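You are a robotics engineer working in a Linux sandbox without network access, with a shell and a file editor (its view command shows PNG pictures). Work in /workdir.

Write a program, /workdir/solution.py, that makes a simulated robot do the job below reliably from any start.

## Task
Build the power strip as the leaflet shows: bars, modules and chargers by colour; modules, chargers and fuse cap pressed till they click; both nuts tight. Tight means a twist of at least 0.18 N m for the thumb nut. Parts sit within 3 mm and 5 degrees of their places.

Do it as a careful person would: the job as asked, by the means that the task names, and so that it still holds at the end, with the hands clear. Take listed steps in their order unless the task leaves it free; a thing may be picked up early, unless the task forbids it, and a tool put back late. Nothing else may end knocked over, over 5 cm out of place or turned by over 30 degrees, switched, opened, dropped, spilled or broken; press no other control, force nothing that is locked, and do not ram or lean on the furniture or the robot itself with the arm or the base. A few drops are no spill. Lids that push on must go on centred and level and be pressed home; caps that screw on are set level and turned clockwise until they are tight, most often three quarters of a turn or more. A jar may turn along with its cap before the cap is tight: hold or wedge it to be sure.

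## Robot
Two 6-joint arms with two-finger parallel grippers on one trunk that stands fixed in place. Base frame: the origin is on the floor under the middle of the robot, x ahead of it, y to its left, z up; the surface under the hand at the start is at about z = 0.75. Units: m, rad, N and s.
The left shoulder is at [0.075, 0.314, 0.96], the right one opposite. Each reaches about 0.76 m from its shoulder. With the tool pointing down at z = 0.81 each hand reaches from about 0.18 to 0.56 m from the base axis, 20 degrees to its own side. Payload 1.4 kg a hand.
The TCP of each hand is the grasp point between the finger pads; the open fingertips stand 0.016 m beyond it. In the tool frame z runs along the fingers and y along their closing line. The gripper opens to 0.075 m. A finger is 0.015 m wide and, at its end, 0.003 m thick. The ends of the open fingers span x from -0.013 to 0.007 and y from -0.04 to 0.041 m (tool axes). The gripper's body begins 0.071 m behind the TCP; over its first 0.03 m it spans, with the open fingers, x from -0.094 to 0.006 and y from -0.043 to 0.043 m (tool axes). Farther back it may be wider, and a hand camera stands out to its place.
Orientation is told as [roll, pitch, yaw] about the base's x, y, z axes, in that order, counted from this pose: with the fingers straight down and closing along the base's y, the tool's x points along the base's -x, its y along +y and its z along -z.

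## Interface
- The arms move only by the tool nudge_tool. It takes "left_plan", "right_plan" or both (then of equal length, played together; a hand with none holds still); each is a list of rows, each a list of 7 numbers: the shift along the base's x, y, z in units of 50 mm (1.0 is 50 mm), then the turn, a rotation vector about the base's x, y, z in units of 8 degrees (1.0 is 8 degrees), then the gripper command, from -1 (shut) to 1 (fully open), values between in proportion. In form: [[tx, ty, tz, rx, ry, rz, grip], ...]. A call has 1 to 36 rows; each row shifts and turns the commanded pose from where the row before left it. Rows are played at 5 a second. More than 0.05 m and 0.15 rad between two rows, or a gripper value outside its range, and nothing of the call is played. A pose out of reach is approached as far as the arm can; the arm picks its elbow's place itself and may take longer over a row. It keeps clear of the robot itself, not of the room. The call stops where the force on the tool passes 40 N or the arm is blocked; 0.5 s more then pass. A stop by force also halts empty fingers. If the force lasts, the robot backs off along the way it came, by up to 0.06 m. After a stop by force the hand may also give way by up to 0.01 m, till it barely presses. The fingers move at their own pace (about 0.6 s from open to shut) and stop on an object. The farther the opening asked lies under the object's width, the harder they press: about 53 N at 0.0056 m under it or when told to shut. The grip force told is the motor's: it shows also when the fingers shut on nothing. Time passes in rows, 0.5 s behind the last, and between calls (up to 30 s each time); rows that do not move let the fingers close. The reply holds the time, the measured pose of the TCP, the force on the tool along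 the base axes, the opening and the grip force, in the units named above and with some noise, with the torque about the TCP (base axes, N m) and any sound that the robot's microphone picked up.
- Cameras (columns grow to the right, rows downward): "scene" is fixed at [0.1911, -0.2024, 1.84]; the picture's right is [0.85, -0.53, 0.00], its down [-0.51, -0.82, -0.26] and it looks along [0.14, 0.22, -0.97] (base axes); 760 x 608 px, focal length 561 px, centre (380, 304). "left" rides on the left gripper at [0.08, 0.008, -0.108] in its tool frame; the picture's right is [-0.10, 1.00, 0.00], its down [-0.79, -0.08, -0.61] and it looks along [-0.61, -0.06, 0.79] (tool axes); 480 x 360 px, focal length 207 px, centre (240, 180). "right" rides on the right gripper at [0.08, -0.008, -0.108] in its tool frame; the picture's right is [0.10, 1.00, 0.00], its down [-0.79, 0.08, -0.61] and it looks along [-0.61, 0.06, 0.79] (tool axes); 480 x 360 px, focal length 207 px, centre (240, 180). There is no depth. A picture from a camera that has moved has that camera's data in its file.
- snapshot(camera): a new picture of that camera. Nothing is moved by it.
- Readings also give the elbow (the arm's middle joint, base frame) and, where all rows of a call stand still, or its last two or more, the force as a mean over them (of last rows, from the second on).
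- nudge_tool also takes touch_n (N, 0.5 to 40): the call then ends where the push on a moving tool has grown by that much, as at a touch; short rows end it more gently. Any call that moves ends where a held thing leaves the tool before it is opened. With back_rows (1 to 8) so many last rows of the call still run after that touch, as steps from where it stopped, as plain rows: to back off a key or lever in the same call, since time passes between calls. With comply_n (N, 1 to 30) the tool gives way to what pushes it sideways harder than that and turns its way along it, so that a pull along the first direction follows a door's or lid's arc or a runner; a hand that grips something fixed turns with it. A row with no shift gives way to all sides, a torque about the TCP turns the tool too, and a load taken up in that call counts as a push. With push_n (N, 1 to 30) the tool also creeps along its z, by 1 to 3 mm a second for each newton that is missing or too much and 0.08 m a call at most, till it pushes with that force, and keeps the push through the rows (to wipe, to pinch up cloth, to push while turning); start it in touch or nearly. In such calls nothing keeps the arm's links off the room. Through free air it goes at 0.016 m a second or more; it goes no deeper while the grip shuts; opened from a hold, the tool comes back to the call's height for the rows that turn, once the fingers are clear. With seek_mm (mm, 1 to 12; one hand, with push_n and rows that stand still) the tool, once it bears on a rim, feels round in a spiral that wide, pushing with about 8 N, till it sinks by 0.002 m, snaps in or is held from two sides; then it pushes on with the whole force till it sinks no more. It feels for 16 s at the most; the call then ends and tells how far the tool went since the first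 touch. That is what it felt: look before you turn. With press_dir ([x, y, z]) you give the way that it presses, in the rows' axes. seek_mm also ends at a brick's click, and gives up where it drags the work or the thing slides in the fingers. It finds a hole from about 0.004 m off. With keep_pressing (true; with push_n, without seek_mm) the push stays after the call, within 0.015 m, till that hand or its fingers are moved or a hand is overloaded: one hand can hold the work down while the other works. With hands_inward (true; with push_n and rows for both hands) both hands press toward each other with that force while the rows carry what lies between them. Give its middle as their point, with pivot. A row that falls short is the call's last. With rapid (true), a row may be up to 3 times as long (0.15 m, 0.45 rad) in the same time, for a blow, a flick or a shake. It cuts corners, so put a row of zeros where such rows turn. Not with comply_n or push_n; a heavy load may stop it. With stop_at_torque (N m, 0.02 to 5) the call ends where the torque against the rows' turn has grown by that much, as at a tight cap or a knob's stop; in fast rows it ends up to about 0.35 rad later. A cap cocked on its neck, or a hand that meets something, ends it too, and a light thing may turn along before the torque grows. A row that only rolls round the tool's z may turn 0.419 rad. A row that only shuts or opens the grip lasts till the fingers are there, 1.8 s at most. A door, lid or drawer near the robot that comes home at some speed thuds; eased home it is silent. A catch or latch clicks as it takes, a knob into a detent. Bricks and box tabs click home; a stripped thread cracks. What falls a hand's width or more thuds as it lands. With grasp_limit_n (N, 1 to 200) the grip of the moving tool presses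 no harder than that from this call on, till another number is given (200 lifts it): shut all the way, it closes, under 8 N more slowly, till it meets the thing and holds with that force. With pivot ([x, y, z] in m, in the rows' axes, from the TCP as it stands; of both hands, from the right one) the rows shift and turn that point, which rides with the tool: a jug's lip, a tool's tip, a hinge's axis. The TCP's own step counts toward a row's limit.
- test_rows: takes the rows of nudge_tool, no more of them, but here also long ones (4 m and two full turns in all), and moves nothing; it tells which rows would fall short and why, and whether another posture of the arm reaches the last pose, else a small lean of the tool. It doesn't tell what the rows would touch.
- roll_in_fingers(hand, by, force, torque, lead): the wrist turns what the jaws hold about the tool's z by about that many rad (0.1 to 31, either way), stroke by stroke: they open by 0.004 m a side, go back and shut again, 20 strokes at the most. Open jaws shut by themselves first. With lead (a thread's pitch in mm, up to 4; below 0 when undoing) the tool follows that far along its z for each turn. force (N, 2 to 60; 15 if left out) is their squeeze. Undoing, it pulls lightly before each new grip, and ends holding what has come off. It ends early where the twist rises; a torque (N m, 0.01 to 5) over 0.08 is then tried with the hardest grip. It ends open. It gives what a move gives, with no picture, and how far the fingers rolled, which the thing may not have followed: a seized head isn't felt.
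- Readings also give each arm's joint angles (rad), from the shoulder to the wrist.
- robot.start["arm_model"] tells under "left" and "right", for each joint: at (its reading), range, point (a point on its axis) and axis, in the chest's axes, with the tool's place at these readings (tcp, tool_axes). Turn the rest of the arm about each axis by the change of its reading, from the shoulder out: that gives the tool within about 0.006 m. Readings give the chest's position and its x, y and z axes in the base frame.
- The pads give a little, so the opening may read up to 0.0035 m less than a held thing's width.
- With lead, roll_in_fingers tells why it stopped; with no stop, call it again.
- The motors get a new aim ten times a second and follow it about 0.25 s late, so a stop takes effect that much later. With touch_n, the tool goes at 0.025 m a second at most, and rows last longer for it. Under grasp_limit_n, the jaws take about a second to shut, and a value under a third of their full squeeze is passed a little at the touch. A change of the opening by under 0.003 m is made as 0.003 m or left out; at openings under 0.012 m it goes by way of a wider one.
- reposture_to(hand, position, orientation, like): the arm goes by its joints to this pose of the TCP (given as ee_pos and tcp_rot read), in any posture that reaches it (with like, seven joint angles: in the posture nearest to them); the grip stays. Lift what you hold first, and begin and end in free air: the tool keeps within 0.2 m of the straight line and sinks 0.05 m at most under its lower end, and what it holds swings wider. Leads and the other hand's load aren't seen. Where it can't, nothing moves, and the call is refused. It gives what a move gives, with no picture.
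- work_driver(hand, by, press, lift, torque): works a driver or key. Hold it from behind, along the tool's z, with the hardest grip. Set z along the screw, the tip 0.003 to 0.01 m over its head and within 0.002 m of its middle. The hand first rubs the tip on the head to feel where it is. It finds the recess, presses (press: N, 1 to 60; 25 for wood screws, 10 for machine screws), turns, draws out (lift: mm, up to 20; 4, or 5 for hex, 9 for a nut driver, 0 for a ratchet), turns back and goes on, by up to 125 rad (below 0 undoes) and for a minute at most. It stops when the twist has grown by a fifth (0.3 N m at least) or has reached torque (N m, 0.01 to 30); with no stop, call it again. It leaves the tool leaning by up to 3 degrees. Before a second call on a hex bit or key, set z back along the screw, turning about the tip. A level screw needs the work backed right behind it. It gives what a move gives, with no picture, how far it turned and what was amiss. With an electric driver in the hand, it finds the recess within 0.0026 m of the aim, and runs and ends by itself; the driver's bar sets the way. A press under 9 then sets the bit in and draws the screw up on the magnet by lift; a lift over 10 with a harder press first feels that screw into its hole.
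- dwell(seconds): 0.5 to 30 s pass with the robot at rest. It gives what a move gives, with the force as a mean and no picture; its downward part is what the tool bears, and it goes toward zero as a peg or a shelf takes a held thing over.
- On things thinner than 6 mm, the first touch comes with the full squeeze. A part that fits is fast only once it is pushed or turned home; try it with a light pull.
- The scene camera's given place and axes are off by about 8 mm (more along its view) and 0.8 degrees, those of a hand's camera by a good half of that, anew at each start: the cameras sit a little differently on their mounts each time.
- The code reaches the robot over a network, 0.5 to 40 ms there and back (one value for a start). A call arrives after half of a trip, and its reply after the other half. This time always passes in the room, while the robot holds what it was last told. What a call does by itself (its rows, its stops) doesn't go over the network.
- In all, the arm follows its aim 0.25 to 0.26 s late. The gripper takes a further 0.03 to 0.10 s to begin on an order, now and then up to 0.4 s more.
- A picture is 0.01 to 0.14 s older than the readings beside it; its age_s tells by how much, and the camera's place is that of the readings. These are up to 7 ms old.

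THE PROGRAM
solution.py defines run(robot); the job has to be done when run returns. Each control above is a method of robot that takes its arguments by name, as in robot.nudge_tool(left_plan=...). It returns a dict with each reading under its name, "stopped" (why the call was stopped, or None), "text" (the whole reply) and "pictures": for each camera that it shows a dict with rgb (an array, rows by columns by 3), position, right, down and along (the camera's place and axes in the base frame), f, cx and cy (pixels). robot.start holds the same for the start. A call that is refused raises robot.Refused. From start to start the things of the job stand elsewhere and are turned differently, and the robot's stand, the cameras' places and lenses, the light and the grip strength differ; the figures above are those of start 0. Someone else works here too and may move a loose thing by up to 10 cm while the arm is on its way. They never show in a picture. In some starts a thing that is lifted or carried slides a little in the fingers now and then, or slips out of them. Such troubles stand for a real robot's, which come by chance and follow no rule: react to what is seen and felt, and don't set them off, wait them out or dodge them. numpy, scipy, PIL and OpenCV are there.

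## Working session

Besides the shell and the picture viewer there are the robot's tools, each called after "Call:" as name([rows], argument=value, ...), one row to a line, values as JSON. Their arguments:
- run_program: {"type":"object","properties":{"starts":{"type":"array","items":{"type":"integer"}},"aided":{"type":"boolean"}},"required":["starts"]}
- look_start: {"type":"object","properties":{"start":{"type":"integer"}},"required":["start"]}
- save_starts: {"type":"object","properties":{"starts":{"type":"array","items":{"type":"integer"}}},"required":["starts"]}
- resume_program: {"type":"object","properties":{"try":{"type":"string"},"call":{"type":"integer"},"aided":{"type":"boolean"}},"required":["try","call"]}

Start 0 reads:
clock: 0.0
left_ee_pos: [0.228, 0.5028, 0.9723]
left_tcp_rot: [0.014, -0.002, 0.002]
left_ft_force: [-0.1, 0.6, 0.5]
left_ft_torque: [0.01, 0.0, 0.01]
left_gripper_width: 0.075
left_grip_force: 0.0
left_joint angles: [-0.759, 0.072, 0.0, 1.782, 1.278, 1.58, -0.756]
left_elbow: [0.088, 0.3271, 1.2229]
right_ee_pos: [0.2672, -0.0565, 0.973]
right_tcp_rot: [-0.002, -0.002, 0.003]
right_ft_force: [-0.4, 0.2, -0.8]
right_ft_torque: [-0.02, 0.01, 0.01]
right_gripper_width: 0.075
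right_grip_force: 0.1
right_joint angles: [0.771, 0.298, 0.0, 1.508, 1.335, 1.574, 0.766]
right_elbow: [0.1298, -0.232, 1.2121]
chest position: [0.0001, 0.0, 0.96]
chest axes: [[1.0, -0.0002, 0.0], [0.0002, 1.0, 0.0], [0.0, 0.0, 1.0]]
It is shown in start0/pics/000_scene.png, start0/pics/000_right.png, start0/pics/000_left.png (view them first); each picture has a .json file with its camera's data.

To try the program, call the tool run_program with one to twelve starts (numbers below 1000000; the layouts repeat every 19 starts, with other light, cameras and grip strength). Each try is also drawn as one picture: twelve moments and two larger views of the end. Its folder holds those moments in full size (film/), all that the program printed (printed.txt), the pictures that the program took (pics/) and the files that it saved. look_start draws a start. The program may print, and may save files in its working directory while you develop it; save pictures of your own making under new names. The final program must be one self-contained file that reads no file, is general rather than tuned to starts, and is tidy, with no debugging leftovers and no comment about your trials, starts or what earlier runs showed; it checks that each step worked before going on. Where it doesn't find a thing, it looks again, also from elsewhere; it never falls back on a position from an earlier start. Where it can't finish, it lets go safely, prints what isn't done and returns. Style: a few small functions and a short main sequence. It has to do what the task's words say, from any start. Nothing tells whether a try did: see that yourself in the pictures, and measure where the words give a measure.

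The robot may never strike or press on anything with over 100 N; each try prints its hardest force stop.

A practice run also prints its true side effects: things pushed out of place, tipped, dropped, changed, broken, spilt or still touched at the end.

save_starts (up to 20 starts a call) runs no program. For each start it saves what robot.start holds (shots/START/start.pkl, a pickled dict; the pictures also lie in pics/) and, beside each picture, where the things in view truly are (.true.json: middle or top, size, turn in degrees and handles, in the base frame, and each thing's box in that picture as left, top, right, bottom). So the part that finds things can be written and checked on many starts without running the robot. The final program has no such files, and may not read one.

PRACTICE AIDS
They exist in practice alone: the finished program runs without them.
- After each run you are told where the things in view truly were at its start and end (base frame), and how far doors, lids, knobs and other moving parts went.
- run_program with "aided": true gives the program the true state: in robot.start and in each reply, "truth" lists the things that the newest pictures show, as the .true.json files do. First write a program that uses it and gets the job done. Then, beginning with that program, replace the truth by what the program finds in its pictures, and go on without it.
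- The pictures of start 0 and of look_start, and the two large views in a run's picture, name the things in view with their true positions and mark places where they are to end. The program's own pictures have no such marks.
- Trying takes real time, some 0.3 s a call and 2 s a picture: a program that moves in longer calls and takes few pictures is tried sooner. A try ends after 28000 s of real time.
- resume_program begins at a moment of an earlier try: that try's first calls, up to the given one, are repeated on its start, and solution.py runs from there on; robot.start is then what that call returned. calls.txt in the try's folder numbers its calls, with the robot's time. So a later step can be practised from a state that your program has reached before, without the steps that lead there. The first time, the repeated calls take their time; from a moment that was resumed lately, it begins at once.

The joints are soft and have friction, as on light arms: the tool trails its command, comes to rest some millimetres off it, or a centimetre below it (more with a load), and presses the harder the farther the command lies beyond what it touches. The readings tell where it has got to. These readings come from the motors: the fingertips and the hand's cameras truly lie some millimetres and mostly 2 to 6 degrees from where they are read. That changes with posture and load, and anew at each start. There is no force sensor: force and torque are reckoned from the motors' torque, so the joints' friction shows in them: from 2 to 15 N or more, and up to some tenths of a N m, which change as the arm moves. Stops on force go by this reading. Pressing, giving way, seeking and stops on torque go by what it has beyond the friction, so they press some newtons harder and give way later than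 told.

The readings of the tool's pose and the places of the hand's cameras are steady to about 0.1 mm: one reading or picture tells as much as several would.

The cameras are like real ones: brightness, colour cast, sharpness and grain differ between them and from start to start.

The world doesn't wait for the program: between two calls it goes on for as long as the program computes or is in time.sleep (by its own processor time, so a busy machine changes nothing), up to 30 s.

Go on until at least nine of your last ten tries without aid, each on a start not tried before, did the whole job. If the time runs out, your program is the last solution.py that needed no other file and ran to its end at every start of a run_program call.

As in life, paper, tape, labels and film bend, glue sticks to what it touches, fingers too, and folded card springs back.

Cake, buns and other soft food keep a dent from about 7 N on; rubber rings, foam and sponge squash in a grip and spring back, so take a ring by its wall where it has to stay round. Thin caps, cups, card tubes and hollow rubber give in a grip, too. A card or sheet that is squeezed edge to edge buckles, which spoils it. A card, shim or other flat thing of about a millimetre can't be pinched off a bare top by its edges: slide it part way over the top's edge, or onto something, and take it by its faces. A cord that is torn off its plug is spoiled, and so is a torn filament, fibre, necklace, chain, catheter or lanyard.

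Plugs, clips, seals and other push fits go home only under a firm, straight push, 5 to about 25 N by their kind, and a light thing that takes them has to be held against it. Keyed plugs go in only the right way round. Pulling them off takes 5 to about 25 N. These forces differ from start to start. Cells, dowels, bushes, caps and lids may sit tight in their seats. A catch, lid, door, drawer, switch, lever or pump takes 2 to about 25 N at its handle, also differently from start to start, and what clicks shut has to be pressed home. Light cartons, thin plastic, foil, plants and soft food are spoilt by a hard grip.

```bash
cd /workdir; ls -laR . | head -50; cat start0/pics/*.json; nproc; free -g; python3 -V
```

```text
.:
total 16
drwxr-xr-x  4 agent agent 4096 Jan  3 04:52 .
drwxr-xr-x 22 root  root  4096 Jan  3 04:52 ..
drwxr-xr-x  2 agent agent 4096 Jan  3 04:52 pics
drwxr-xr-x  3 agent agent 4096 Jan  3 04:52 start0

./pics:
total 8
drwxr-xr-x 2 agent agent 4096 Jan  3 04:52 .
drwxr-xr-x 4 agent agent 4096 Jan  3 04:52 ..

./start0:
total 12
drwxr-xr-x 3 agent agent 4096 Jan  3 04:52 .
drwxr-xr-x 4 agent agent 4096 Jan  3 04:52 ..
drwxr-xr-x 2 agent agent 4096 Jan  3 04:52 pics

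./start0/pics:
total 1228
drwxr-xr-x 2 agent agent   4096 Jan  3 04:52 .
drwxr-xr-x 3 agent agent   4096 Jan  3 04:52 ..
-rw-r--r-- 1 agent agent    199 Jan  1  1970 000_left.json
-rw-r--r-- 1 agent agent 270970 Jan  1  1970 000_left.png
-rw-r--r-- 1 agent agent    198 Jan  1  1970 000_right.json
-rw-r--r-- 1 agent agent 277842 Jan  1  1970 000_right.png
-rw-r--r-- 1 agent agent    197 Jan  1  1970 000_scene.json
-rw-r--r-- 1 agent agent 683693 Jan  1  1970 000_scene.png
{"position": [0.1475, 0.5071, 1.0797], "right": [0.0938, 0.9955, 0.0134], "down": [0.7867, -0.0824, 0.6118], "along": [0.6101, -0.0468, -0.7909], "f": 206.7, "cx": 240.0, "cy": 180.0, "age_s": 0.056}{"position": [0.1872, -0.0637, 1.08], "right": [-0.1024, 0.9947, -0.0025], "down": [0.7857, 0.0825, 0.6131], "along": [0.6101, 0.0609, -0.7901], "f": 206.7, "cx": 240.0, "cy": 180.0, "age_s": 0.034}{"position": [0.1911, -0.2024, 1.84], "right": [0.8479, -0.5302, 0.0], "down": [-0.5123, -0.8193, -0.2577], "along": [0.1366, 0.2185, -0.9662], "f": 560.6, "cx": 380.0, "cy": 304.0, "age_s": 0.035}2
               total        used        free      shared  buff/cache   available
Mem:               3           0           3           0           0           3
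Swap:              0           0           0
Python 3.13.15
```

View /workdir/start0/pics/000_scene.png

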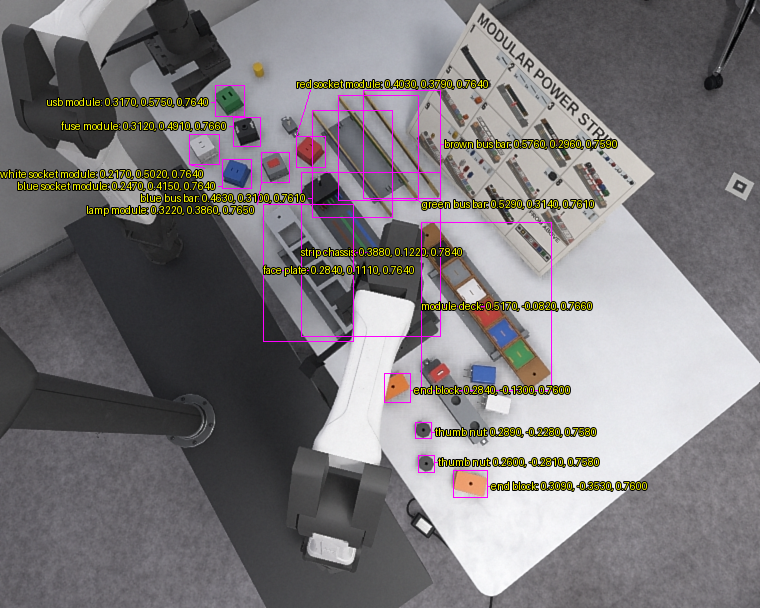

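View /workdir/start0/pics/000_right.png

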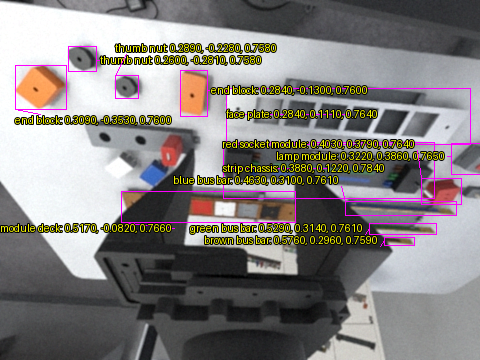

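View /workdir/start0/pics/000_left.png

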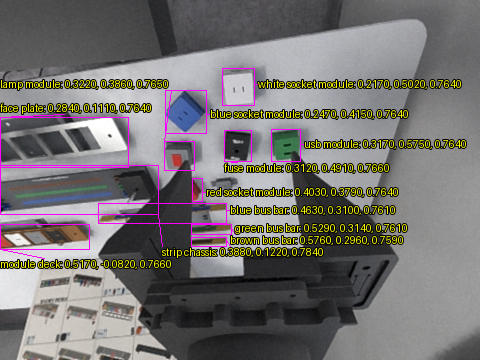

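Call:
save_starts(starts=[0,1,2,3,4,5,6,7,8,9,10,11,12,13,14,15,16,17,18])

```text
shots/0: start.pkl, pics/000_scene.true.json, pics/000_right.true.json, pics/000_left.true.json
shots/1: start.pkl, pics/000_scene.true.json, pics/000_right.true.json, pics/000_left.true.json
shots/2: start.pkl, pics/000_scene.true.json, pics/000_right.true.json, pics/000_left.true.json
shots/3: start.pkl, pics/000_scene.true.json, pics/000_right.true.json, pics/000_left.true.json
shots/4: start.pkl, pics/000_scene.true.json, pics/000_right.true.json, pics/000_left.true.json
shots/5: start.pkl, pics/000_scene.true.json, pics/000_right.true.json, pics/000_left.true.json
shots/6: start.pkl, pics/000_scene.true.json, pics/000_right.true.json, pics/000_left.true.json
shots/7: start.pkl, pics/000_scene.true.json, pics/000_right.true.json, pics/000_left.true.json
shots/8: start.pkl, pics/000_scene.true.json, pics/000_right.true.json, pics/000_left.true.json
shots/9: start.pkl, pics/000_scene.true.json, pics/000_right.true.json, pics/000_left.true.json
shots/10: start.pkl, pics/000_scene.true.json, pics/000_right.true.json, pics/000_left.true.json
shots/11: start.pkl, pics/000_scene.true.json, pics/000_right.true.json, pics/000_left.true.json
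shots/12: start.pkl, pics/000_scene.true.json, pics/000_right.true.json, pics/000_left.true.json
shots/13: start.pkl, pics/000_scene.true.json, pics/000_right.true.json, pics/000_left.true.json
shots/14: start.pkl, pics/000_scene.true.json, pics/000_right.true.json, pics/000_left.true.json
shots/15: start.pkl, pics/000_scene.true.json, pics/000_right.true.json, pics/000_left.true.json
shots/16: start.pkl, pics/000_scene.true.json, pics/000_right.true.json, pics/000_left.true.json
shots/17: start.pkl, pics/000_scene.true.json, pics/000_right.true.json, pics/000_left.true.json
shots/18: start.pkl, pics/000_scene.true.json, pics/000_right.true.json, pics/000_left.true.json
```

Call:
look_start(start=1)

```text
clock: 0.0
left_ee_pos: [0.2831, 0.4292, 0.9714]
left_tcp_rot: [0.014, 0.002, 0.003]
left_ft_force: [0.1, 0.3, 1.0]
left_ft_torque: [0.03, -0.01, 0.01]
left_gripper_width: 0.075
left_grip_force: 0.1
left_joint angles: [-0.443, 0.091, 0.0, 1.766, 1.281, 1.583, -0.44]
left_elbow: [0.0999, 0.319, 1.2228]
right_ee_pos: [0.2813, -0.1792, 1.0252]
right_tcp_rot: [0.003, 0.004, 0.0]
right_ft_force: [0.2, -1.6, -0.3]
right_ft_torque: [-0.01, 0.03, 0.02]
right_gripper_width: 0.075
right_grip_force: 0.0
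right_joint angles: [0.424, 0.089, 0.0, 1.555, 1.499, 1.566, 0.426]
right_elbow: [0.0991, -0.2819, 1.2229]
chest position: [-0.0002, -0.0, 0.9601]
chest axes: [[1.0, -0.0002, 0.0], [0.0002, 1.0, 0.0], [0.0, 0.0, 1.0]]
pictures: runs/002_start1/pics/000_scene.png, runs/002_start1/pics/000_right.png, runs/002_start1/pics/000_left.png
```

```bash
cd /workdir; ls shots/0 shots/0/pics; cat shots/0/pics/000_scene.true.json; python3 -c "
import pickle
d=pickle.load(open('shots/0/start.pkl','rb'))
for k,v in d.items():
    if k!='pictures': print(k,':',v)
print({k:{a:(b if a!='rgb' else b.shape) for a,b in v.items()} for k,v in d['pictures'].items()})
"; pip list 2>/dev/null
```

```text
shots/0:
pics
start.pkl

shots/0/pics:
000_left.json
000_left.png
000_left.true.json
000_right.json
000_right.png
000_right.true.json
000_scene.json
000_scene.png
000_scene.true.json
{"time_s": 0.0, "things": [{"name": "strip chassis", "centre": [0.388, 0.122, 0.784], "size": [0.39, 0.074, 0.069], "yaw": -87.0, "tilt": 0, "foot_top_z": [0.75, 0.819], "box": [301, 172, 440, 336]}, {"name": "brown bus bar", "centre": [0.576, 0.296, 0.759], "size": [0.289, 0.003, 0.018], "yaw": -89.0, "tilt": 0, "foot_top_z": [0.75, 0.768], "box": [363, 90, 440, 198]}, {"name": "green bus bar", "centre": [0.529, 0.314, 0.761], "size": [0.289, 0.003, 0.018], "yaw": -87.0, "tilt": 0, "foot_top_z": [0.752, 0.77], "box": [338, 95, 418, 200]}, {"name": "blue bus bar", "centre": [0.463, 0.31, 0.761], "size": [0.289, 0.003, 0.018], "yaw": -87.0, "tilt": 0, "foot_top_z": [0.752, 0.77], "box": [312, 110, 392, 217]}, {"name": "module deck", "centre": [0.517, -0.082, 0.766], "size": [0.38, 0.056, 0.009], "yaw": -87.0, "tilt": 0, "foot_top_z": [0.762, 0.771], "box": [421, 222, 551, 390]}, {"name": "face plate", "centre": [0.284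, 0.111, 0.764], "size": [0.38, 0.058, 0.004], "yaw": -86.0, "tilt": 0, "foot_top_z": [0.762, 0.766], "box": [263, 204, 353, 341]}, {"name": "end block", "centre": [0.284, -0.13, 0.76], "size": [0.034, 0.056, 0.02], "yaw": -94.0, "tilt": 0, "foot_top_z": [0.75, 0.77], "box": [384, 373, 410, 402]}, {"name": "end block", "centre": [0.309, -0.353, 0.76], "size": [0.034, 0.056, 0.02], "yaw": -137.0, "tilt": 0, "foot_top_z": [0.75, 0.77], "box": [453, 470, 487, 497]}, {"name": "fuse module", "centre": [0.312, 0.491, 0.766], "size": [0.044, 0.044, 0.032], "yaw": -101.0, "tilt": 0, "foot_top_z": [0.75, 0.782], "box": [233, 117, 260, 146]}, {"name": "lamp module", "centre": [0.322, 0.386, 0.765], "size": [0.044, 0.044, 0.031], "yaw": -96.0, "tilt": 0, "foot_top_z": [0.75, 0.781], "box": [261, 152, 289, 182]}, {"name": "white socket module", "centre": [0.217, 0.502, 0.764], "size": [0.044, 0.044, 0.028], "yaw": 0.0, "tilt": 0, "foot_top_z": [0.75, 0.778], "box": [189, 134, 219, 164]}, {"name": "red socket module", "centre": [0.403, 0.379, 0.764], "size": [0.044, 0.044, 0.028], "yaw": -71.0, "tilt": 0, "foot_top_z": [0.75, 0.778], "box": [296, 136, 325, 167]}, {"name": "blue socket module", "centre": [0.247, 0.415, 0.764], "size": [0.044, 0.044, 0.028], "yaw": 38.0, "tilt": 0, "foot_top_z": [0.75, 0.778], "box": [222, 159, 251, 188]}, {"name": "usb module", "centre": [0.317, 0.575, 0.764], "size": [0.044, 0.044, 0.028], "yaw": 4.0, "tilt": 0, "foot_top_z": [0.75, 0.778], "box": [215, 85, 244, 116]}, {"name": "thumb nut", "centre": [0.26, -0.281, 0.758], "size": [0.029, 0.029, 0.017], "yaw": 48.0, "tilt": 0, "foot_top_z": [0.75, 0.767], "box": [418, 455, 434, 472]}, {"name": "thumb nut", "centre": [0.289, -0.228, 0.758], "size": [0.029, 0.029, 0.017], "yaw": -80.0, "tilt": 0, "foot_top_z":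 [0.75, 0.767], "box": [415, 422, 431, 438]}]}stopped : None
text : clock: 0.0
left_ee_pos: [0.228, 0.5028, 0.9723]
left_tcp_rot: [0.014, -0.002, 0.002]
left_ft_force: [-0.1, 0.6, 0.5]
left_ft_torque: [0.01, 0.0, 0.01]
left_gripper_width: 0.075
left_grip_force: 0.0
left_joint angles: [-0.759, 0.072, 0.0, 1.782, 1.278, 1.58, -0.756]
left_elbow: [0.088, 0.3271, 1.2229]
right_ee_pos: [0.2672, -0.0565, 0.973]
right_tcp_rot: [-0.002, -0.002, 0.003]
right_ft_force: [-0.4, 0.2, -0.8]
right_ft_torque: [-0.02, 0.01, 0.01]
right_gripper_width: 0.075
right_grip_force: 0.1
right_joint angles: [0.771, 0.298, 0.0, 1.508, 1.335, 1.574, 0.766]
right_elbow: [0.1298, -0.232, 1.2121]
chest position: [0.0001, 0.0, 0.96]
chest axes: [[1.0, -0.0002, 0.0], [0.0002, 1.0, 0.0], [0.0, 0.0, 1.0]]
clock : 0.0
left_ee_pos : [0.228, 0.5028, 0.9723]
left_tcp_rot : [0.014, -0.002, 0.002]
left_ft_force : [-0.1, 0.6, 0.5]
left_ft_torque : [0.01, 0.0, 0.01]
left_gripper_width : 0.075
left_grip_force : 0.0
left_joint angles : [-0.759, 0.072, 0.0, 1.782, 1.278, 1.58, -0.756]
left_elbow : [0.088, 0.3271, 1.2229]
right_ee_pos : [0.2672, -0.0565, 0.973]
right_tcp_rot : [-0.002, -0.002, 0.003]
right_ft_force : [-0.4, 0.2, -0.8]
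right_ft_torque : [-0.02, 0.01, 0.01]
right_gripper_width : 0.075
right_grip_force : 0.1
right_joint angles : [0.771, 0.298, 0.0, 1.508, 1.335, 1.574, 0.766]
right_elbow : [0.1298, -0.232, 1.2121]
chest position : [0.0001, 0.0, 0.96]
chest axes : [[1.0, -0.0002, 0.0], [0.0002, 1.0, 0.0], [0.0, 0.0, 1.0]]
arm_model : {'left': {'at': [-0.75869, 0.07173, 0.0, 1.78128, 1.27828, 1.58005, -0.7559], 'range': [[-2.58309, 3.01942], [-1.53589, 2.05949], [0.0, 0.0], [0.03491, 3.05433], [-1.53589, 1.53589], [0.03491, 3.10669], [-2.05949, 2.05949]], 'point': [[0.06, 0.3, -0.0409], [0.0745, 0.3137, 0.0], [0.0745, 0.3137, 0.0], [0.0883, 0.3268, 0.2633], [0.2712, 0.5001, 0.2527], [0.3004, 0.5278, 0.1791], [0.2718, 0.5011, 0.1434]], 'axis': [[0.0, 0.0, -1.0], [-0.6879, 0.7258, 0.0], [0.0, 0.0, 0.0], [-0.6879, 0.7258, 0.0], [-0.6879, 0.7258, 0.0], [0.7258, 0.6879, 0.0102], [-0.0011, -0.0137, 0.9999]], 'slides': [False, False, False, False, False, False, False], 'tcp': [0.2279, 0.5028, 0.0124], 'tool_axes': [[-1.0, -0.0027, -0.0011], [-0.0027, 0.9999, 0.0137], [0.0011, 0.0137, -0.9999]]}, 'right': {'at': [0.77126, 0.29915, 0.0, 1.50762, 1.33535, 1.57341, 0.76707], 'range': [[-2.58309, 3.01942], [-1.53589, 2.05949], [0.0, 0.0], [0.03491, 3.05433], [-1.53589, 1.53589], [0.03491, 3.10669], [-2.05949, 2.05949]], 'point': [[0.06, -0.3, -0.0409], [0.0743, -0.286, 0.0], [0.0743, -0.286, 0.0], [0.1301, -0.2318, 0.2523], [0.311, -0.056, 0.2533], [0.3393, -0.0285, 0.1793], [0.311, -0.0561, 0.144]], 'axis': [[0.0, 0.0, 1.0], [-0.697, 0.7171, 0.0], [0.0, 0.0, 0.0], [-0.697, 0.7171, 0.0], [-0.697, 0.7171, 0.0], [-0.7171, -0.697, 0.0004], [0.0016, -0.0022, -1.0]], 'slides': [False, False, False, False, False, False, False], 'tcp': [0.2673, -0.0566, 0.013], 'tool_axes': [[-1.0, -0.0042, -0.0016], [-0.0042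, 1.0, -0.0022], [0.0016, -0.0022, -1.0]]}}
{'scene': {'position': array([ 0.1911, -0.2024,  1.84  ]), 'right': array([ 0.8479, -0.5302,  0.    ]), 'down': array([-0.5123, -0.8193, -0.2577]), 'along': array([ 0.1366,  0.2185, -0.9662]), 'f': 560.6, 'cx': 380.0, 'cy': 304.0, 'age_s': 0.035, 'rgb': (608, 760, 3)}, 'right': {'position': array([ 0.1872, -0.0637,  1.08  ]), 'right': array([-0.1024,  0.9947, -0.0025]), 'down': array([0.7857, 0.0825, 0.6131]), 'along': array([ 0.6101,  0.0609, -0.7901]), 'f': 206.7, 'cx': 240.0, 'cy': 180.0, 'age_s': 0.034, 'rgb': (360, 480, 3)}, 'left': {'position': array([0.1475, 0.5071, 1.0797]), 'right': array([0.0938, 0.9955, 0.0134]), 'down': array([ 0.7867, -0.0824,  0.6118]), 'along': array([ 0.6101, -0.0468, -0.7909]), 'f': 206.7, 'cx': 240.0, 'cy': 180.0, 'age_s': 0.056, 'rgb': (360, 480, 3)}}
```

View /workdir/runs/002_start1/pics/000_scene.png

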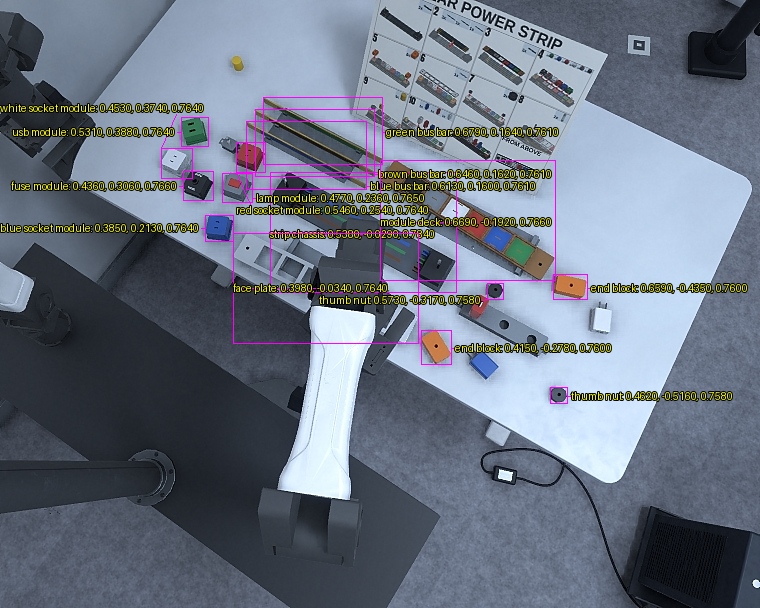

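```bash
cd /workdir; mkdir -p v; python3 -c "
import cv2,numpy,scipy,PIL; print(cv2.__version__,numpy.__version__,scipy.__version__,PIL.__version__)
im=cv2.imread('shots/1/pics/000_scene.png')
cv2.imwrite('v/a.png',cv2.resize(im[0:420,140:640],None,fx=3,fy=3,interpolation=cv2.INTER_CUBIC))
"; python3 -c "import torch" ; python3 -c "import mujoco"; python3 -c "import sklearn"; python3 -c "import numba"; python3 -c "import matplotlib"; which gcc g++ cc
python3 - <<'E'
import json
for s in range(19):
    T={}
    for c in ('scene','left','right'):
        for t in json.load(open(f'/workdir/shots/{s}/pics/000_{c}.true.json'))['things']:
            T[(t['name'],tuple(t['centre']))]=t
    print(s, '; '.join(f"{t['name'].replace(' module','').replace(' socket','').replace(' bus','')} {t['centre'][0]:.2f},{t['centre'][1]:.2f},{t['yaw']:.0f}" for t in T.values()), [t['foot_top_z'][0] for t in T.values()][0])
E
```

```text
4.12.0 2.3.5 1.16.1 12.3.0
0 strip chassis 0.39,0.12,-87; brown bar 0.58,0.30,-89; green bar 0.53,0.31,-87; blue bar 0.46,0.31,-87; module deck 0.52,-0.08,-87; face plate 0.28,0.11,-86; end block 0.28,-0.13,-94; end block 0.31,-0.35,-137; fuse 0.31,0.49,-101; lamp 0.32,0.39,-96; white 0.22,0.50,0; red 0.40,0.38,-71; blue 0.25,0.41,38; usb 0.32,0.57,4; thumb nut 0.26,-0.28,48; thumb nut 0.29,-0.23,-80 0.75
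1 strip chassis 0.54,-0.03,-87; brown bar 0.65,0.16,-87; green bar 0.68,0.16,-87; blue bar 0.61,0.16,-87; module deck 0.67,-0.19,-91; face plate 0.40,-0.03,-84; end block 0.41,-0.28,153; end block 0.66,-0.43,-161; fuse 0.44,0.31,-79; lamp 0.48,0.24,-167; white 0.45,0.37,-83; red 0.55,0.25,-78; blue 0.39,0.21,-64; usb 0.53,0.39,-131; thumb nut 0.57,-0.32,-107; thumb nut 0.46,-0.52,-116 0.75
2 strip chassis 0.39,-0.03,-87; brown bar 0.50,0.16,-87; green bar 0.53,0.16,-87; blue bar 0.46,0.16,-87; module deck 0.54,-0.20,-94; face plate 0.25,-0.08,-82; end block 0.36,-0.26,-93; end block 0.33,-0.45,4; cartridge fuse 0.40,0.31,-87; fuse 0.25,0.27,-74; lamp 0.31,0.27,-81; white 0.23,0.37,22; red 0.40,0.23,-87; blue 0.25,0.18,59; usb 0.41,0.47,73; thumb nut 0.30,-0.37,-33 0.75
3 strip chassis 0.44,0.02,-87; brown bar 0.55,0.21,-87; green bar 0.61,0.21,-87; blue bar 0.51,0.21,-87; module deck 0.57,-0.18,-87; face plate 0.30,0.01,-85; end block 0.32,-0.41,-152; end block 0.48,-0.29,-168; fuse 0.37,0.39,-97; lamp 0.37,0.27,-87; white 0.28,0.40,56; red 0.44,0.29,-91; blue 0.30,0.26,-51; usb 0.45,0.51,151; thumb nut 0.35,-0.25,94; thumb nut 0.34,-0.30,135 0.75
4 strip chassis 0.38,0.12,-88; brown bar 0.50,0.31,-87; green bar 0.53,0.31,-87; blue bar 0.46,0.31,-87; module deck 0.56,-0.04,-86; face plate 0.28,0.11,-84; end block 0.26,-0.12,9; end block 0.32,-0.20,-4; cartridge fuse 0.40,0.46,-87; fuse 0.32,0.44,-169; lamp 0.33,0.37,-92; white 0.22,0.55,151; red 0.40,0.37,-81; blue 0.25,0.39,-170; usb 0.47,0.63,-97; thumb nut 0.44,-0.17,-150 0.75
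5 strip chassis 0.54,-0.08,-87; brown bar 0.65,0.11,-87; green bar 0.68,0.11,-87; blue bar 0.61,0.11,-87; module deck 0.67,-0.25,-88; face plate 0.42,-0.09,-87; end block 0.40,-0.36,-92; end block 0.40,-0.43,42; cartridge fuse 0.55,0.26,-87; fuse 0.50,0.29,-111; lamp 0.47,0.18,-71; white 0.40,0.28,43; red 0.55,0.16,5; blue 0.40,0.19,-111; usb 0.40,0.36,-99; thumb nut 0.66,-0.52,106 0.75
6 strip chassis 0.44,0.02,-87; brown bar 0.55,0.21,-87; green bar 0.61,0.21,-89; blue bar 0.51,0.21,-87; module deck 0.56,-0.14,-83; face plate 0.32,0.01,-87; end block 0.45,-0.48,-149; end block 0.30,-0.22,-1; cartridge fuse 0.45,0.36,-87; fuse 0.36,0.34,-71; lamp 0.39,0.27,-84; white 0.34,0.43,-20; red 0.45,0.28,-81; blue 0.29,0.27,-93; usb 0.31,0.51,92; thumb nut 0.53,-0.38,32 0.75
7 strip chassis 0.33,0.06,95; brown bar 0.45,0.26,-87; green bar 0.51,0.27,-84; blue bar 0.41,0.26,-87; module deck 0.47,-0.13,-90; face plate 0.20,0.06,-84; end block 0.41,-0.40,22; end block 0.33,-0.44,-177; cartridge fuse 0.35,0.41,-87; fuse 0.28,0.43,-88; lamp 0.29,0.34,-89; red 0.35,0.30,4; usb 0.42,0.46,-100; thumb nut 0.38,-0.22,-110; fuse cap 0.28,0.53,22; white test charger 0.26,-0.41,-64 0.75
8 strip chassis 0.43,-0.09,-88; brown bar 0.55,0.11,-87; green bar 0.58,0.11,-87; blue bar 0.51,0.11,-87; module deck 0.57,-0.28,-87; face plate 0.33,-0.12,-87; end block 0.34,-0.37,-89; end block 0.34,-0.49,102; fuse 0.46,0.34,-10; lamp 0.37,0.17,-89; white 0.31,0.25,-11; red 0.44,0.19,-90; blue 0.31,0.12,-93; usb 0.26,0.36,-96; thumb nut 0.66,-0.35,-83; thumb nut 0.50,-0.55,-93 0.75
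9 strip chassis 0.48,0.04,-87; brown bar 0.60,0.21,-87; green bar 0.64,0.21,-87; blue bar 0.56,0.21,-87; module deck 0.62,-0.19,-91; face plate 0.37,0.01,-87; end block 0.38,-0.22,-59; end block 0.37,-0.41,-64; cartridge fuse 0.50,0.36,-87; fuse 0.39,0.36,-93; lamp 0.42,0.29,-88; white 0.44,0.43,121; red 0.51,0.31,74; blue 0.35,0.27,-95; usb 0.57,0.50,81; thumb nut 0.54,-0.28,87 0.75
10 strip chassis 0.49,0.12,-87; brown bar 0.60,0.31,-87; green bar 0.68,0.27,-99; blue bar 0.56,0.31,-87; module deck 0.62,-0.09,-90; face plate 0.37,0.11,-86; end block 0.39,-0.13,-92; end block 0.39,-0.35,-104; cartridge fuse 0.50,0.46,-87; fuse 0.43,0.49,-44; lamp 0.41,0.40,-67; white 0.34,0.46,-25; red 0.51,0.40,1; blue 0.34,0.38,-90; usb 0.33,0.59,-124; thumb nut 0.46,-0.11,-19 0.75
11 strip chassis 0.49,-0.03,-87; brown bar 0.68,0.11,-88; green bar 0.63,0.17,-80; blue bar 0.56,0.16,-87; module deck 0.62,-0.27,-84; face plate 0.35,-0.03,-84; end block 0.37,-0.29,-134; end block 0.42,-0.55,-125; cartridge fuse 0.50,0.31,-87; fuse 0.44,0.33,-80; lamp 0.40,0.23,-87; white 0.34,0.32,-88; red 0.49,0.21,-87; blue 0.34,0.21,-82; usb 0.50,0.44,-11; thumb nut 0.53,-0.32,-160 0.75
12 strip chassis 0.38,-0.03,-86; brown bar 0.50,0.16,-87; green bar 0.55,0.17,-88; blue bar 0.46,0.16,-87; module deck 0.53,-0.27,-79; face plate 0.26,-0.04,-82; end block 0.29,-0.27,69; end block 0.41,-0.51,125; cartridge fuse 0.40,0.31,-87; fuse 0.34,0.31,-94; lamp 0.32,0.23,-92; white 0.23,0.32,-83; red 0.40,0.23,-88; blue 0.25,0.22,6; usb 0.28,0.41,9; thumb nut 0.30,-0.34,-26 0.75
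13 strip chassis 0.39,-0.03,-87; brown bar 0.50,0.16,-87; green bar 0.58,0.12,-95; blue bar 0.46,0.16,-87; module deck 0.51,-0.23,-89; face plate 0.28,-0.03,-88; end block 0.27,-0.35,143; end block 0.33,-0.43,-175; cartridge fuse 0.40,0.31,-87; fuse 0.32,0.34,-91; lamp 0.32,0.24,-77; white 0.22,0.29,-21; red 0.40,0.22,-94; blue 0.25,0.23,-78; usb 0.25,0.40,-174; thumb nut 0.43,-0.39,-132 0.75
14 strip chassis 0.44,-0.08,-87; brown bar 0.55,0.11,-87; green bar 0.60,0.09,-95; blue bar 0.51,0.11,-87; module deck 0.58,-0.28,-89; face plate 0.31,-0.13,-86; end block 0.33,-0.42,-42; end block 0.33,-0.55,32; fuse 0.31,0.23,-67; lamp 0.39,0.21,-106; white 0.29,0.32,56; red 0.45,0.18,2; blue 0.30,0.12,-112; usb 0.42,0.34,-43; thumb nut 0.52,-0.56,-10; thumb nut 0.43,-0.55,-3 0.75
15 strip chassis 0.38,0.04,-85; brown bar 0.50,0.21,-87; green bar 0.54,0.21,-94; blue bar 0.46,0.21,-87; module deck 0.52,-0.15,-93; face plate 0.27,0.01,-87; end block 0.29,-0.28,171; end block 0.29,-0.40,-129; cartridge fuse 0.40,0.36,-87; fuse 0.33,0.35,-84; lamp 0.34,0.28,-82; white 0.24,0.35,129; red 0.41,0.30,-95; blue 0.25,0.25,-110; usb 0.42,0.44,-12; thumb nut 0.41,-0.45,-169 0.75
16 strip chassis 0.48,0.05,-87; brown bar 0.60,0.26,-87; green bar 0.63,0.26,-87; blue bar 0.56,0.26,-87; module deck 0.62,-0.13,-87; face plate 0.37,0.07,-87; end block 0.37,-0.32,156; end block 0.37,-0.17,-96; cartridge fuse 0.50,0.41,-87; fuse 0.40,0.39,-90; lamp 0.43,0.30,-89; white 0.32,0.41,2; red 0.50,0.32,-75; blue 0.32,0.34,-87; usb 0.41,0.49,-85; thumb nut 0.62,-0.38,-70 0.75
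17 strip chassis 0.39,-0.08,-87; brown bar 0.50,0.11,-87; green bar 0.56,0.08,-94; blue bar 0.46,0.11,-87; module deck 0.52,-0.29,-87; face plate 0.25,-0.09,-84; end block 0.28,-0.41,104; end block 0.28,-0.54,-1; fuse 0.44,0.31,102; lamp 0.33,0.18,-77; white 0.22,0.31,91; red 0.40,0.18,-84; blue 0.25,0.19,-97; usb 0.25,0.38,140; thumb nut 0.72,-0.22,177; thumb nut 0.45,-0.56,150 0.75
18 strip chassis 0.54,-0.03,-87; brown bar 0.65,0.16,-87; green bar 0.71,0.19,-82; blue bar 0.61,0.16,-87; module deck 0.67,-0.23,-93; face plate 0.41,-0.07,-86; end block 0.40,-0.33,-16; end block 0.41,-0.46,21; cartridge fuse 0.55,0.31,-87; fuse 0.51,0.36,-109; lamp 0.40,0.24,-86; white 0.37,0.32,121; red 0.54,0.22,-2; blue 0.38,0.17,-150; usb 0.52,0.46,-156; thumb nut 0.57,-0.33,-77 0.75Traceback (most recent call last):
  File "<string>", line 1, in <module>
    import torch
ModuleNotFoundError: No module named 'torch'
Traceback (most recent call last):
  File "<string>", line 1, in <module>
    import sklearn
ModuleNotFoundError: No module named 'sklearn'
Traceback (most recent call last):
  File "<string>", line 1, in <module>
    import numba
ModuleNotFoundError: No module named 'numba'
Traceback (most recent call last):
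  File "<string>", line 1, in <module>
    import matplotlib
ModuleNotFoundError: No module named 'matplotlib'
which: no gcc in (/usr/local/sbin:/usr/local/bin:/usr/sbin:/usr/bin:/sbin:/bin)
which: no g++ in (/usr/local/sbin:/usr/local/bin:/usr/sbin:/usr/bin:/sbin:/bin)
which: no cc in (/usr/local/sbin:/usr/local/bin:/usr/sbin:/usr/bin:/sbin:/bin)
```

View /workdir/v/a.png

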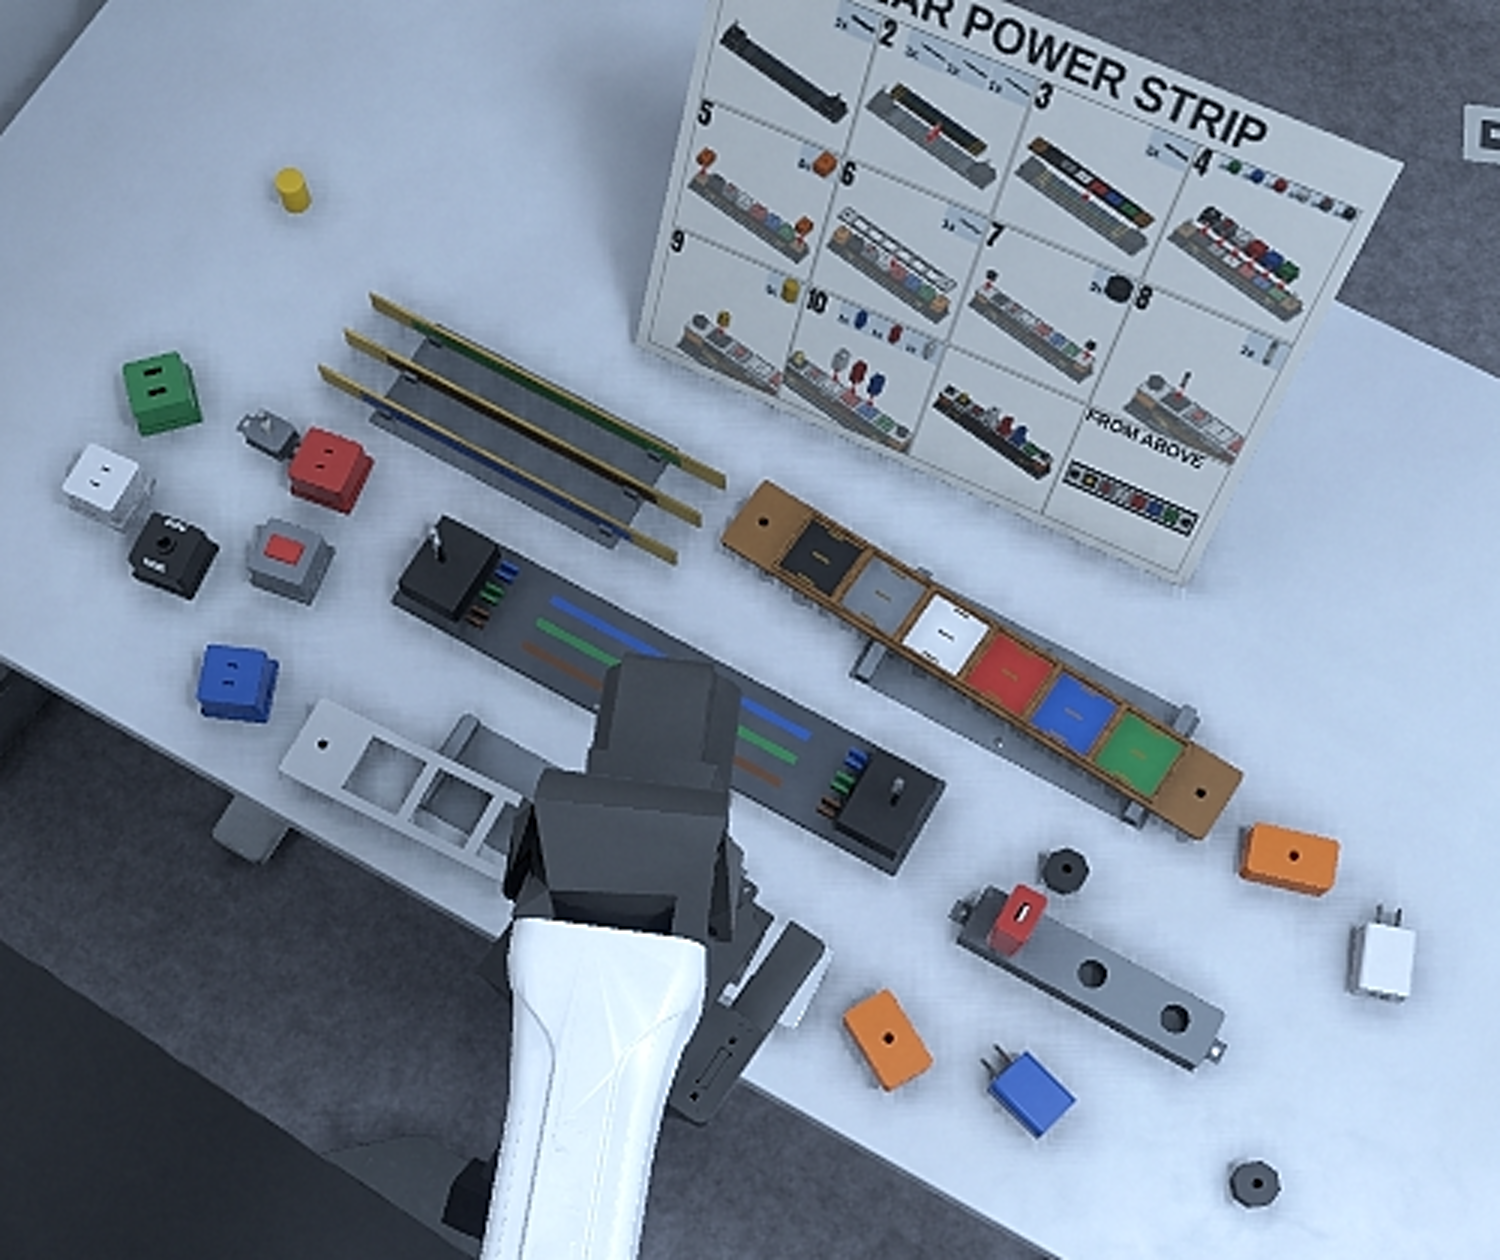

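```bash
cd /workdir; cat > lib.py <<'E'
import pickle, json, numpy as np, cv2
def load(s): return pickle.load(open(f'/workdir/shots/{s}/start.pkl','rb'))
def truth(s):
    T={}
    for c in ('scene','left','right'):
        for t in json.load(open(f'/workdir/shots/{s}/pics/000_{c}.true.json'))['things']:
            T[(t['name'],tuple(t['centre']))]=t
    return list(T.values())
def proj(p,P):
    d=np.asarray(P,float)-p['position']
    z=d@p['along']
    return np.stack([p['cx']+p['f']*(d@p['right'])/z,p['cy']+p['f']*(d@p['down'])/z],-1)
def ortho(p,x0,x1,y0,y1,z,res):
    xs=np.arange(x1,x0,-res); ys=np.arange(y1,y0,-res)
    Y,X=np.meshgrid(ys,xs)
    uv=proj(p,np.stack([X,Y,np.full_like(X,z)],-1)).astype(np.float32)
    return cv2.remap(p['rgb'],uv[...,0]-.5,uv[...,1]-.5,cv2.INTER_CUBIC)
def save(n,im): cv2.imwrite('/workdir/v/'+n,np.ascontiguousarray(im[...,::-1]) if im.ndim==3 else im)
def readpic(path):
    p=json.load(open(path.replace('.png','.json')))
    p={k:(np.array(v) if isinstance(v,list) else v) for k,v in p.items()}
    p['rgb']=cv2.imread(path)[...,::-1].copy()
    return p
def montage(ims,cols):
    h=max(i.shape[0] for i in ims); w=max(i.shape[1] for i in ims)
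    rows=(len(ims)+cols-1)//cols
    M=np.zeros((rows*h,cols*w,3),np.uint8)
    for k,i in enumerate(ims):
        M[k//cols*h:k//cols*h+i.shape[0],k%cols*w:k%cols*w+i.shape[1]]=i
    return M
E
python3 - <<'E'
from lib import *
ims=[]
for s in range(19):
    d=load(s); c=truth(s)[0]['centre']
    im=ortho(d['pictures']['scene'],c[0]-.26,c[0]+.42,c[1]-.72,c[1]+.68,.765,.002)
    cv2.putText(im,str(s),(5,25),0,1,(255,0,0),2)
    ims.append(im)
save('m0.png',montage(ims[:10],2)); save('m1.png',montage(ims[10:],2))
names={}
for s in range(19):
    for t in truth(s): names.setdefault(t['name'],[]).append((s,t))
for n in names:
    if len(names[n])<19:
        for s,t in names[n][:4]: print(s,t)
for s in range(19):
    d=load(s); print(s,d['pictures']['scene']['position'],d['pictures']['scene']['along'],d['pictures']['scene']['f'],d['pictures']['left']['f'],d['pictures']['right']['f'],d['left_ee_pos'],d['right_ee_pos'],d['chest position'])
E
```

```text
0 {'name': 'white socket module', 'centre': [0.217, 0.502, 0.764], 'size': [0.044, 0.044, 0.028], 'yaw': 0.0, 'tilt': 0, 'foot_top_z': [0.75, 0.778]}
1 {'name': 'white socket module', 'centre': [0.453, 0.374, 0.764], 'size': [0.044, 0.044, 0.028], 'yaw': -83.0, 'tilt': 0, 'foot_top_z': [0.75, 0.778], 'box': [452, 168, 480, 190]}
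2 {'name': 'white socket module', 'centre': [0.227, 0.366, 0.764], 'size': [0.044, 0.044, 0.028], 'yaw': 22.0, 'tilt': 0, 'foot_top_z': [0.75, 0.778]}
3 {'name': 'white socket module', 'centre': [0.275, 0.397, 0.764], 'size': [0.044, 0.044, 0.028], 'yaw': 56.0, 'tilt': 0, 'foot_top_z': [0.75, 0.778]}
0 {'name': 'blue socket module', 'centre': [0.247, 0.415, 0.764], 'size': [0.044, 0.044, 0.028], 'yaw': 38.0, 'tilt': 0, 'foot_top_z': [0.75, 0.778]}
1 {'name': 'blue socket module', 'centre': [0.385, 0.213, 0.764], 'size': [0.044, 0.044, 0.028], 'yaw': -64.0, 'tilt': 0, 'foot_top_z': [0.75, 0.778], 'box': [408, 134, 443, 163]}
2 {'name': 'blue socket module', 'centre': [0.248, 0.178, 0.764], 'size': [0.044, 0.044, 0.028], 'yaw': 59.0, 'tilt': 0, 'foot_top_z': [0.75, 0.778]}
3 {'name': 'blue socket module', 'centre': [0.3, 0.26, 0.764], 'size': [0.044, 0.044, 0.028], 'yaw': -51.0, 'tilt': 0, 'foot_top_z': [0.75, 0.778]}
2 {'name': 'cartridge fuse', 'centre': [0.398, 0.307, 0.769], 'size': [0.006, 0.006, 0.032], 'yaw': -87.0, 'tilt': 0, 'foot_top_z': [0.753, 0.785]}
4 {'name': 'cartridge fuse', 'centre': [0.398, 0.457, 0.769], 'size': [0.006, 0.006, 0.032], 'yaw': -87.0, 'tilt': 0, 'foot_top_z': [0.753, 0.785]}
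5 {'name': 'cartridge fuse', 'centre': [0.548, 0.257, 0.769], 'size': [0.006, 0.006, 0.032], 'yaw': -87.0, 'tilt': 0, 'foot_top_z': [0.753, 0.785], 'box': [451, 205, 462, 215]}
6 {'name': 'cartridge fuse', 'centre': [0.448, 0.357, 0.769], 'size': [0.006, 0.006, 0.032], 'yaw': -87.0, 'tilt': 0, 'foot_top_z': [0.753, 0.785], 'box': [461, 176, 474, 185]}
7 {'name': 'fuse cap', 'centre': [0.277, 0.525, 0.762], 'size': [0.021, 0.021, 0.024], 'yaw': 22.0, 'tilt': 0, 'foot_top_z': [0.75, 0.774]}
7 {'name': 'white test charger', 'centre': [0.263, -0.407, 0.761], 'size': [0.022, 0.033, 0.06], 'yaw': -64.0, 'tilt': 90, 'foot_top_z': [0.75, 0.772], 'box': [0, 0, 21, 13]}
0 [ 0.1911 -0.2024  1.84  ] [ 0.1366  0.2185 -0.9662] 560.6 206.7 206.7 [0.228, 0.5028, 0.9723] [0.2672, -0.0565, 0.973] [0.0001, 0.0, 0.96]
1 [ 0.1857 -0.307   1.8623] [ 0.2191  0.1393 -0.9657] 595.0 206.7 206.7 [0.2831, 0.4292, 0.9714] [0.2813, -0.1792, 1.0252] [-0.0002, -0.0, 0.9601]
2 [ 0.2016 -0.2495  1.8836] [ 0.1683  0.1615 -0.9724] 773.4 206.7 206.7 [0.2816, 0.4341, 0.973] [0.3309, -0.2135, 0.9734] [-0.0001, -0.0, 0.9599]
3 [ 0.0793 -0.2736  2.1649] [ 0.2151  0.2025 -0.9554] 835.2 206.7 206.7 [0.2674, 0.4541, 1.0208] [0.2921, -0.1614, 0.9739] [0.0001, -0.0001, 0.96]
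4 [0.1512 0.0948 1.9308] [ 0.2218 -0.024  -0.9748] 611.8 206.7 206.7 [0.2371, 0.4956, 0.9734] [0.2654, -0.0634, 1.0106] [-0.0, 0.0, 0.96]
5 [ 0.0904 -0.366   2.2423] [ 0.185   0.16   -0.9696] 753.3 206.7 206.7 [0.2974, 0.4101, 0.973] [0.3294, -0.2165, 0.9735] [0.0, 0.0001, 0.9599]
6 [-0.3091  0.4455  1.996 ] [ 0.4572 -0.3415 -0.8212] 835.2 206.7 206.7 [0.2978, 0.1534, 0.9742] [0.3115, -0.1211, 1.0] [0.0001, -0.0001, 0.9599]
7 [-0.4327 -1.4281  1.5433] [ 0.4424  0.7904 -0.4237] 835.2 206.7 206.7 [0.3353, 0.2095, 0.9743] [0.3166, -0.1015, 0.9745] [0.0001, -0.0, 0.96]
8 [ 0.2476 -0.247   1.8992] [ 0.1204  0.071  -0.9902] 647.1 206.7 206.7 [0.3006, 0.3974, 0.9724] [0.3222, -0.2277, 0.9736] [0.0001, 0.0, 0.9602]
9 [ 0.3937 -0.8548  1.4739] [ 0.1095  0.7514 -0.6507] 650.4 206.7 206.7 [0.2709, 0.4486, 1.0185] [0.2901, -0.165, 1.022] [-0.0001, 0.0, 0.96]
10 [0.0334 0.1718 2.2309] [ 0.2992 -0.0833 -0.9505] 797.5 206.7 206.7 [0.3402, 0.2009, 0.9734] [0.2858, -0.4268, 0.9707] [-0.0, 0.0001, 0.9601]
11 [-0.1348 -1.0389  2.2274] [ 0.3196  0.5231 -0.7901] 835.2 206.7 206.7 [0.2799, 0.4365, 1.0036] [0.3317, -0.2136, 0.9736] [0.0002, 0.0, 0.9599]
12 [ 0.1036 -0.2666  1.8369] [ 0.2188  0.1797 -0.9591] 727.3 206.7 206.7 [0.2876, 0.4234, 0.9727] [0.2819, -0.1785, 0.9966] [-0.0001, 0.0, 0.96]
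13 [ 0.132  -0.1469  1.8937] [ 0.1077  0.0493 -0.993 ] 573.6 206.7 206.7 [0.2952, 0.4116, 0.9714] [0.3111, -0.2414, 0.9735] [0.0002, 0.0001, 0.96]
14 [ 0.2351 -0.3751  1.8891] [ 0.1168  0.1432 -0.9828] 562.1 206.7 206.7 [0.2996, 0.3974, 0.9714] [0.3016, -0.2528, 1.0075] [-0.0001, 0.0002, 0.9599]
15 [ 0.179  -0.2969  1.8167] [ 0.1604  0.2604 -0.9521] 637.5 206.7 206.7 [0.2929, 0.1578, 0.9738] [0.3024, -0.1389, 0.9734] [0.0002, 0.0001, 0.96]
16 [ 0.225  -0.7069  1.9732] [ 0.1922  0.5108 -0.8379] 835.2 206.7 206.7 [0.256, 0.4718, 0.9726] [0.3074, -0.1297, 1.0009] [-0.0001, -0.0001, 0.96]
17 [ 0.0318 -0.319   2.2049] [ 0.2436  0.1399 -0.9597] 835.2 206.7 206.7 [0.3022, 0.389, 0.9709] [0.2913, -0.2654, 0.9734] [-0.0002, -0.0002, 0.9601]
18 [ 0.311  -0.1651  1.8911] [ 0.1761  0.0984 -0.9794] 747.5 206.7 206.7 [0.2759, 0.4415, 1.0017] [0.2911, -0.1615, 0.996] [-0.0, -0.0001, 0.96]
```

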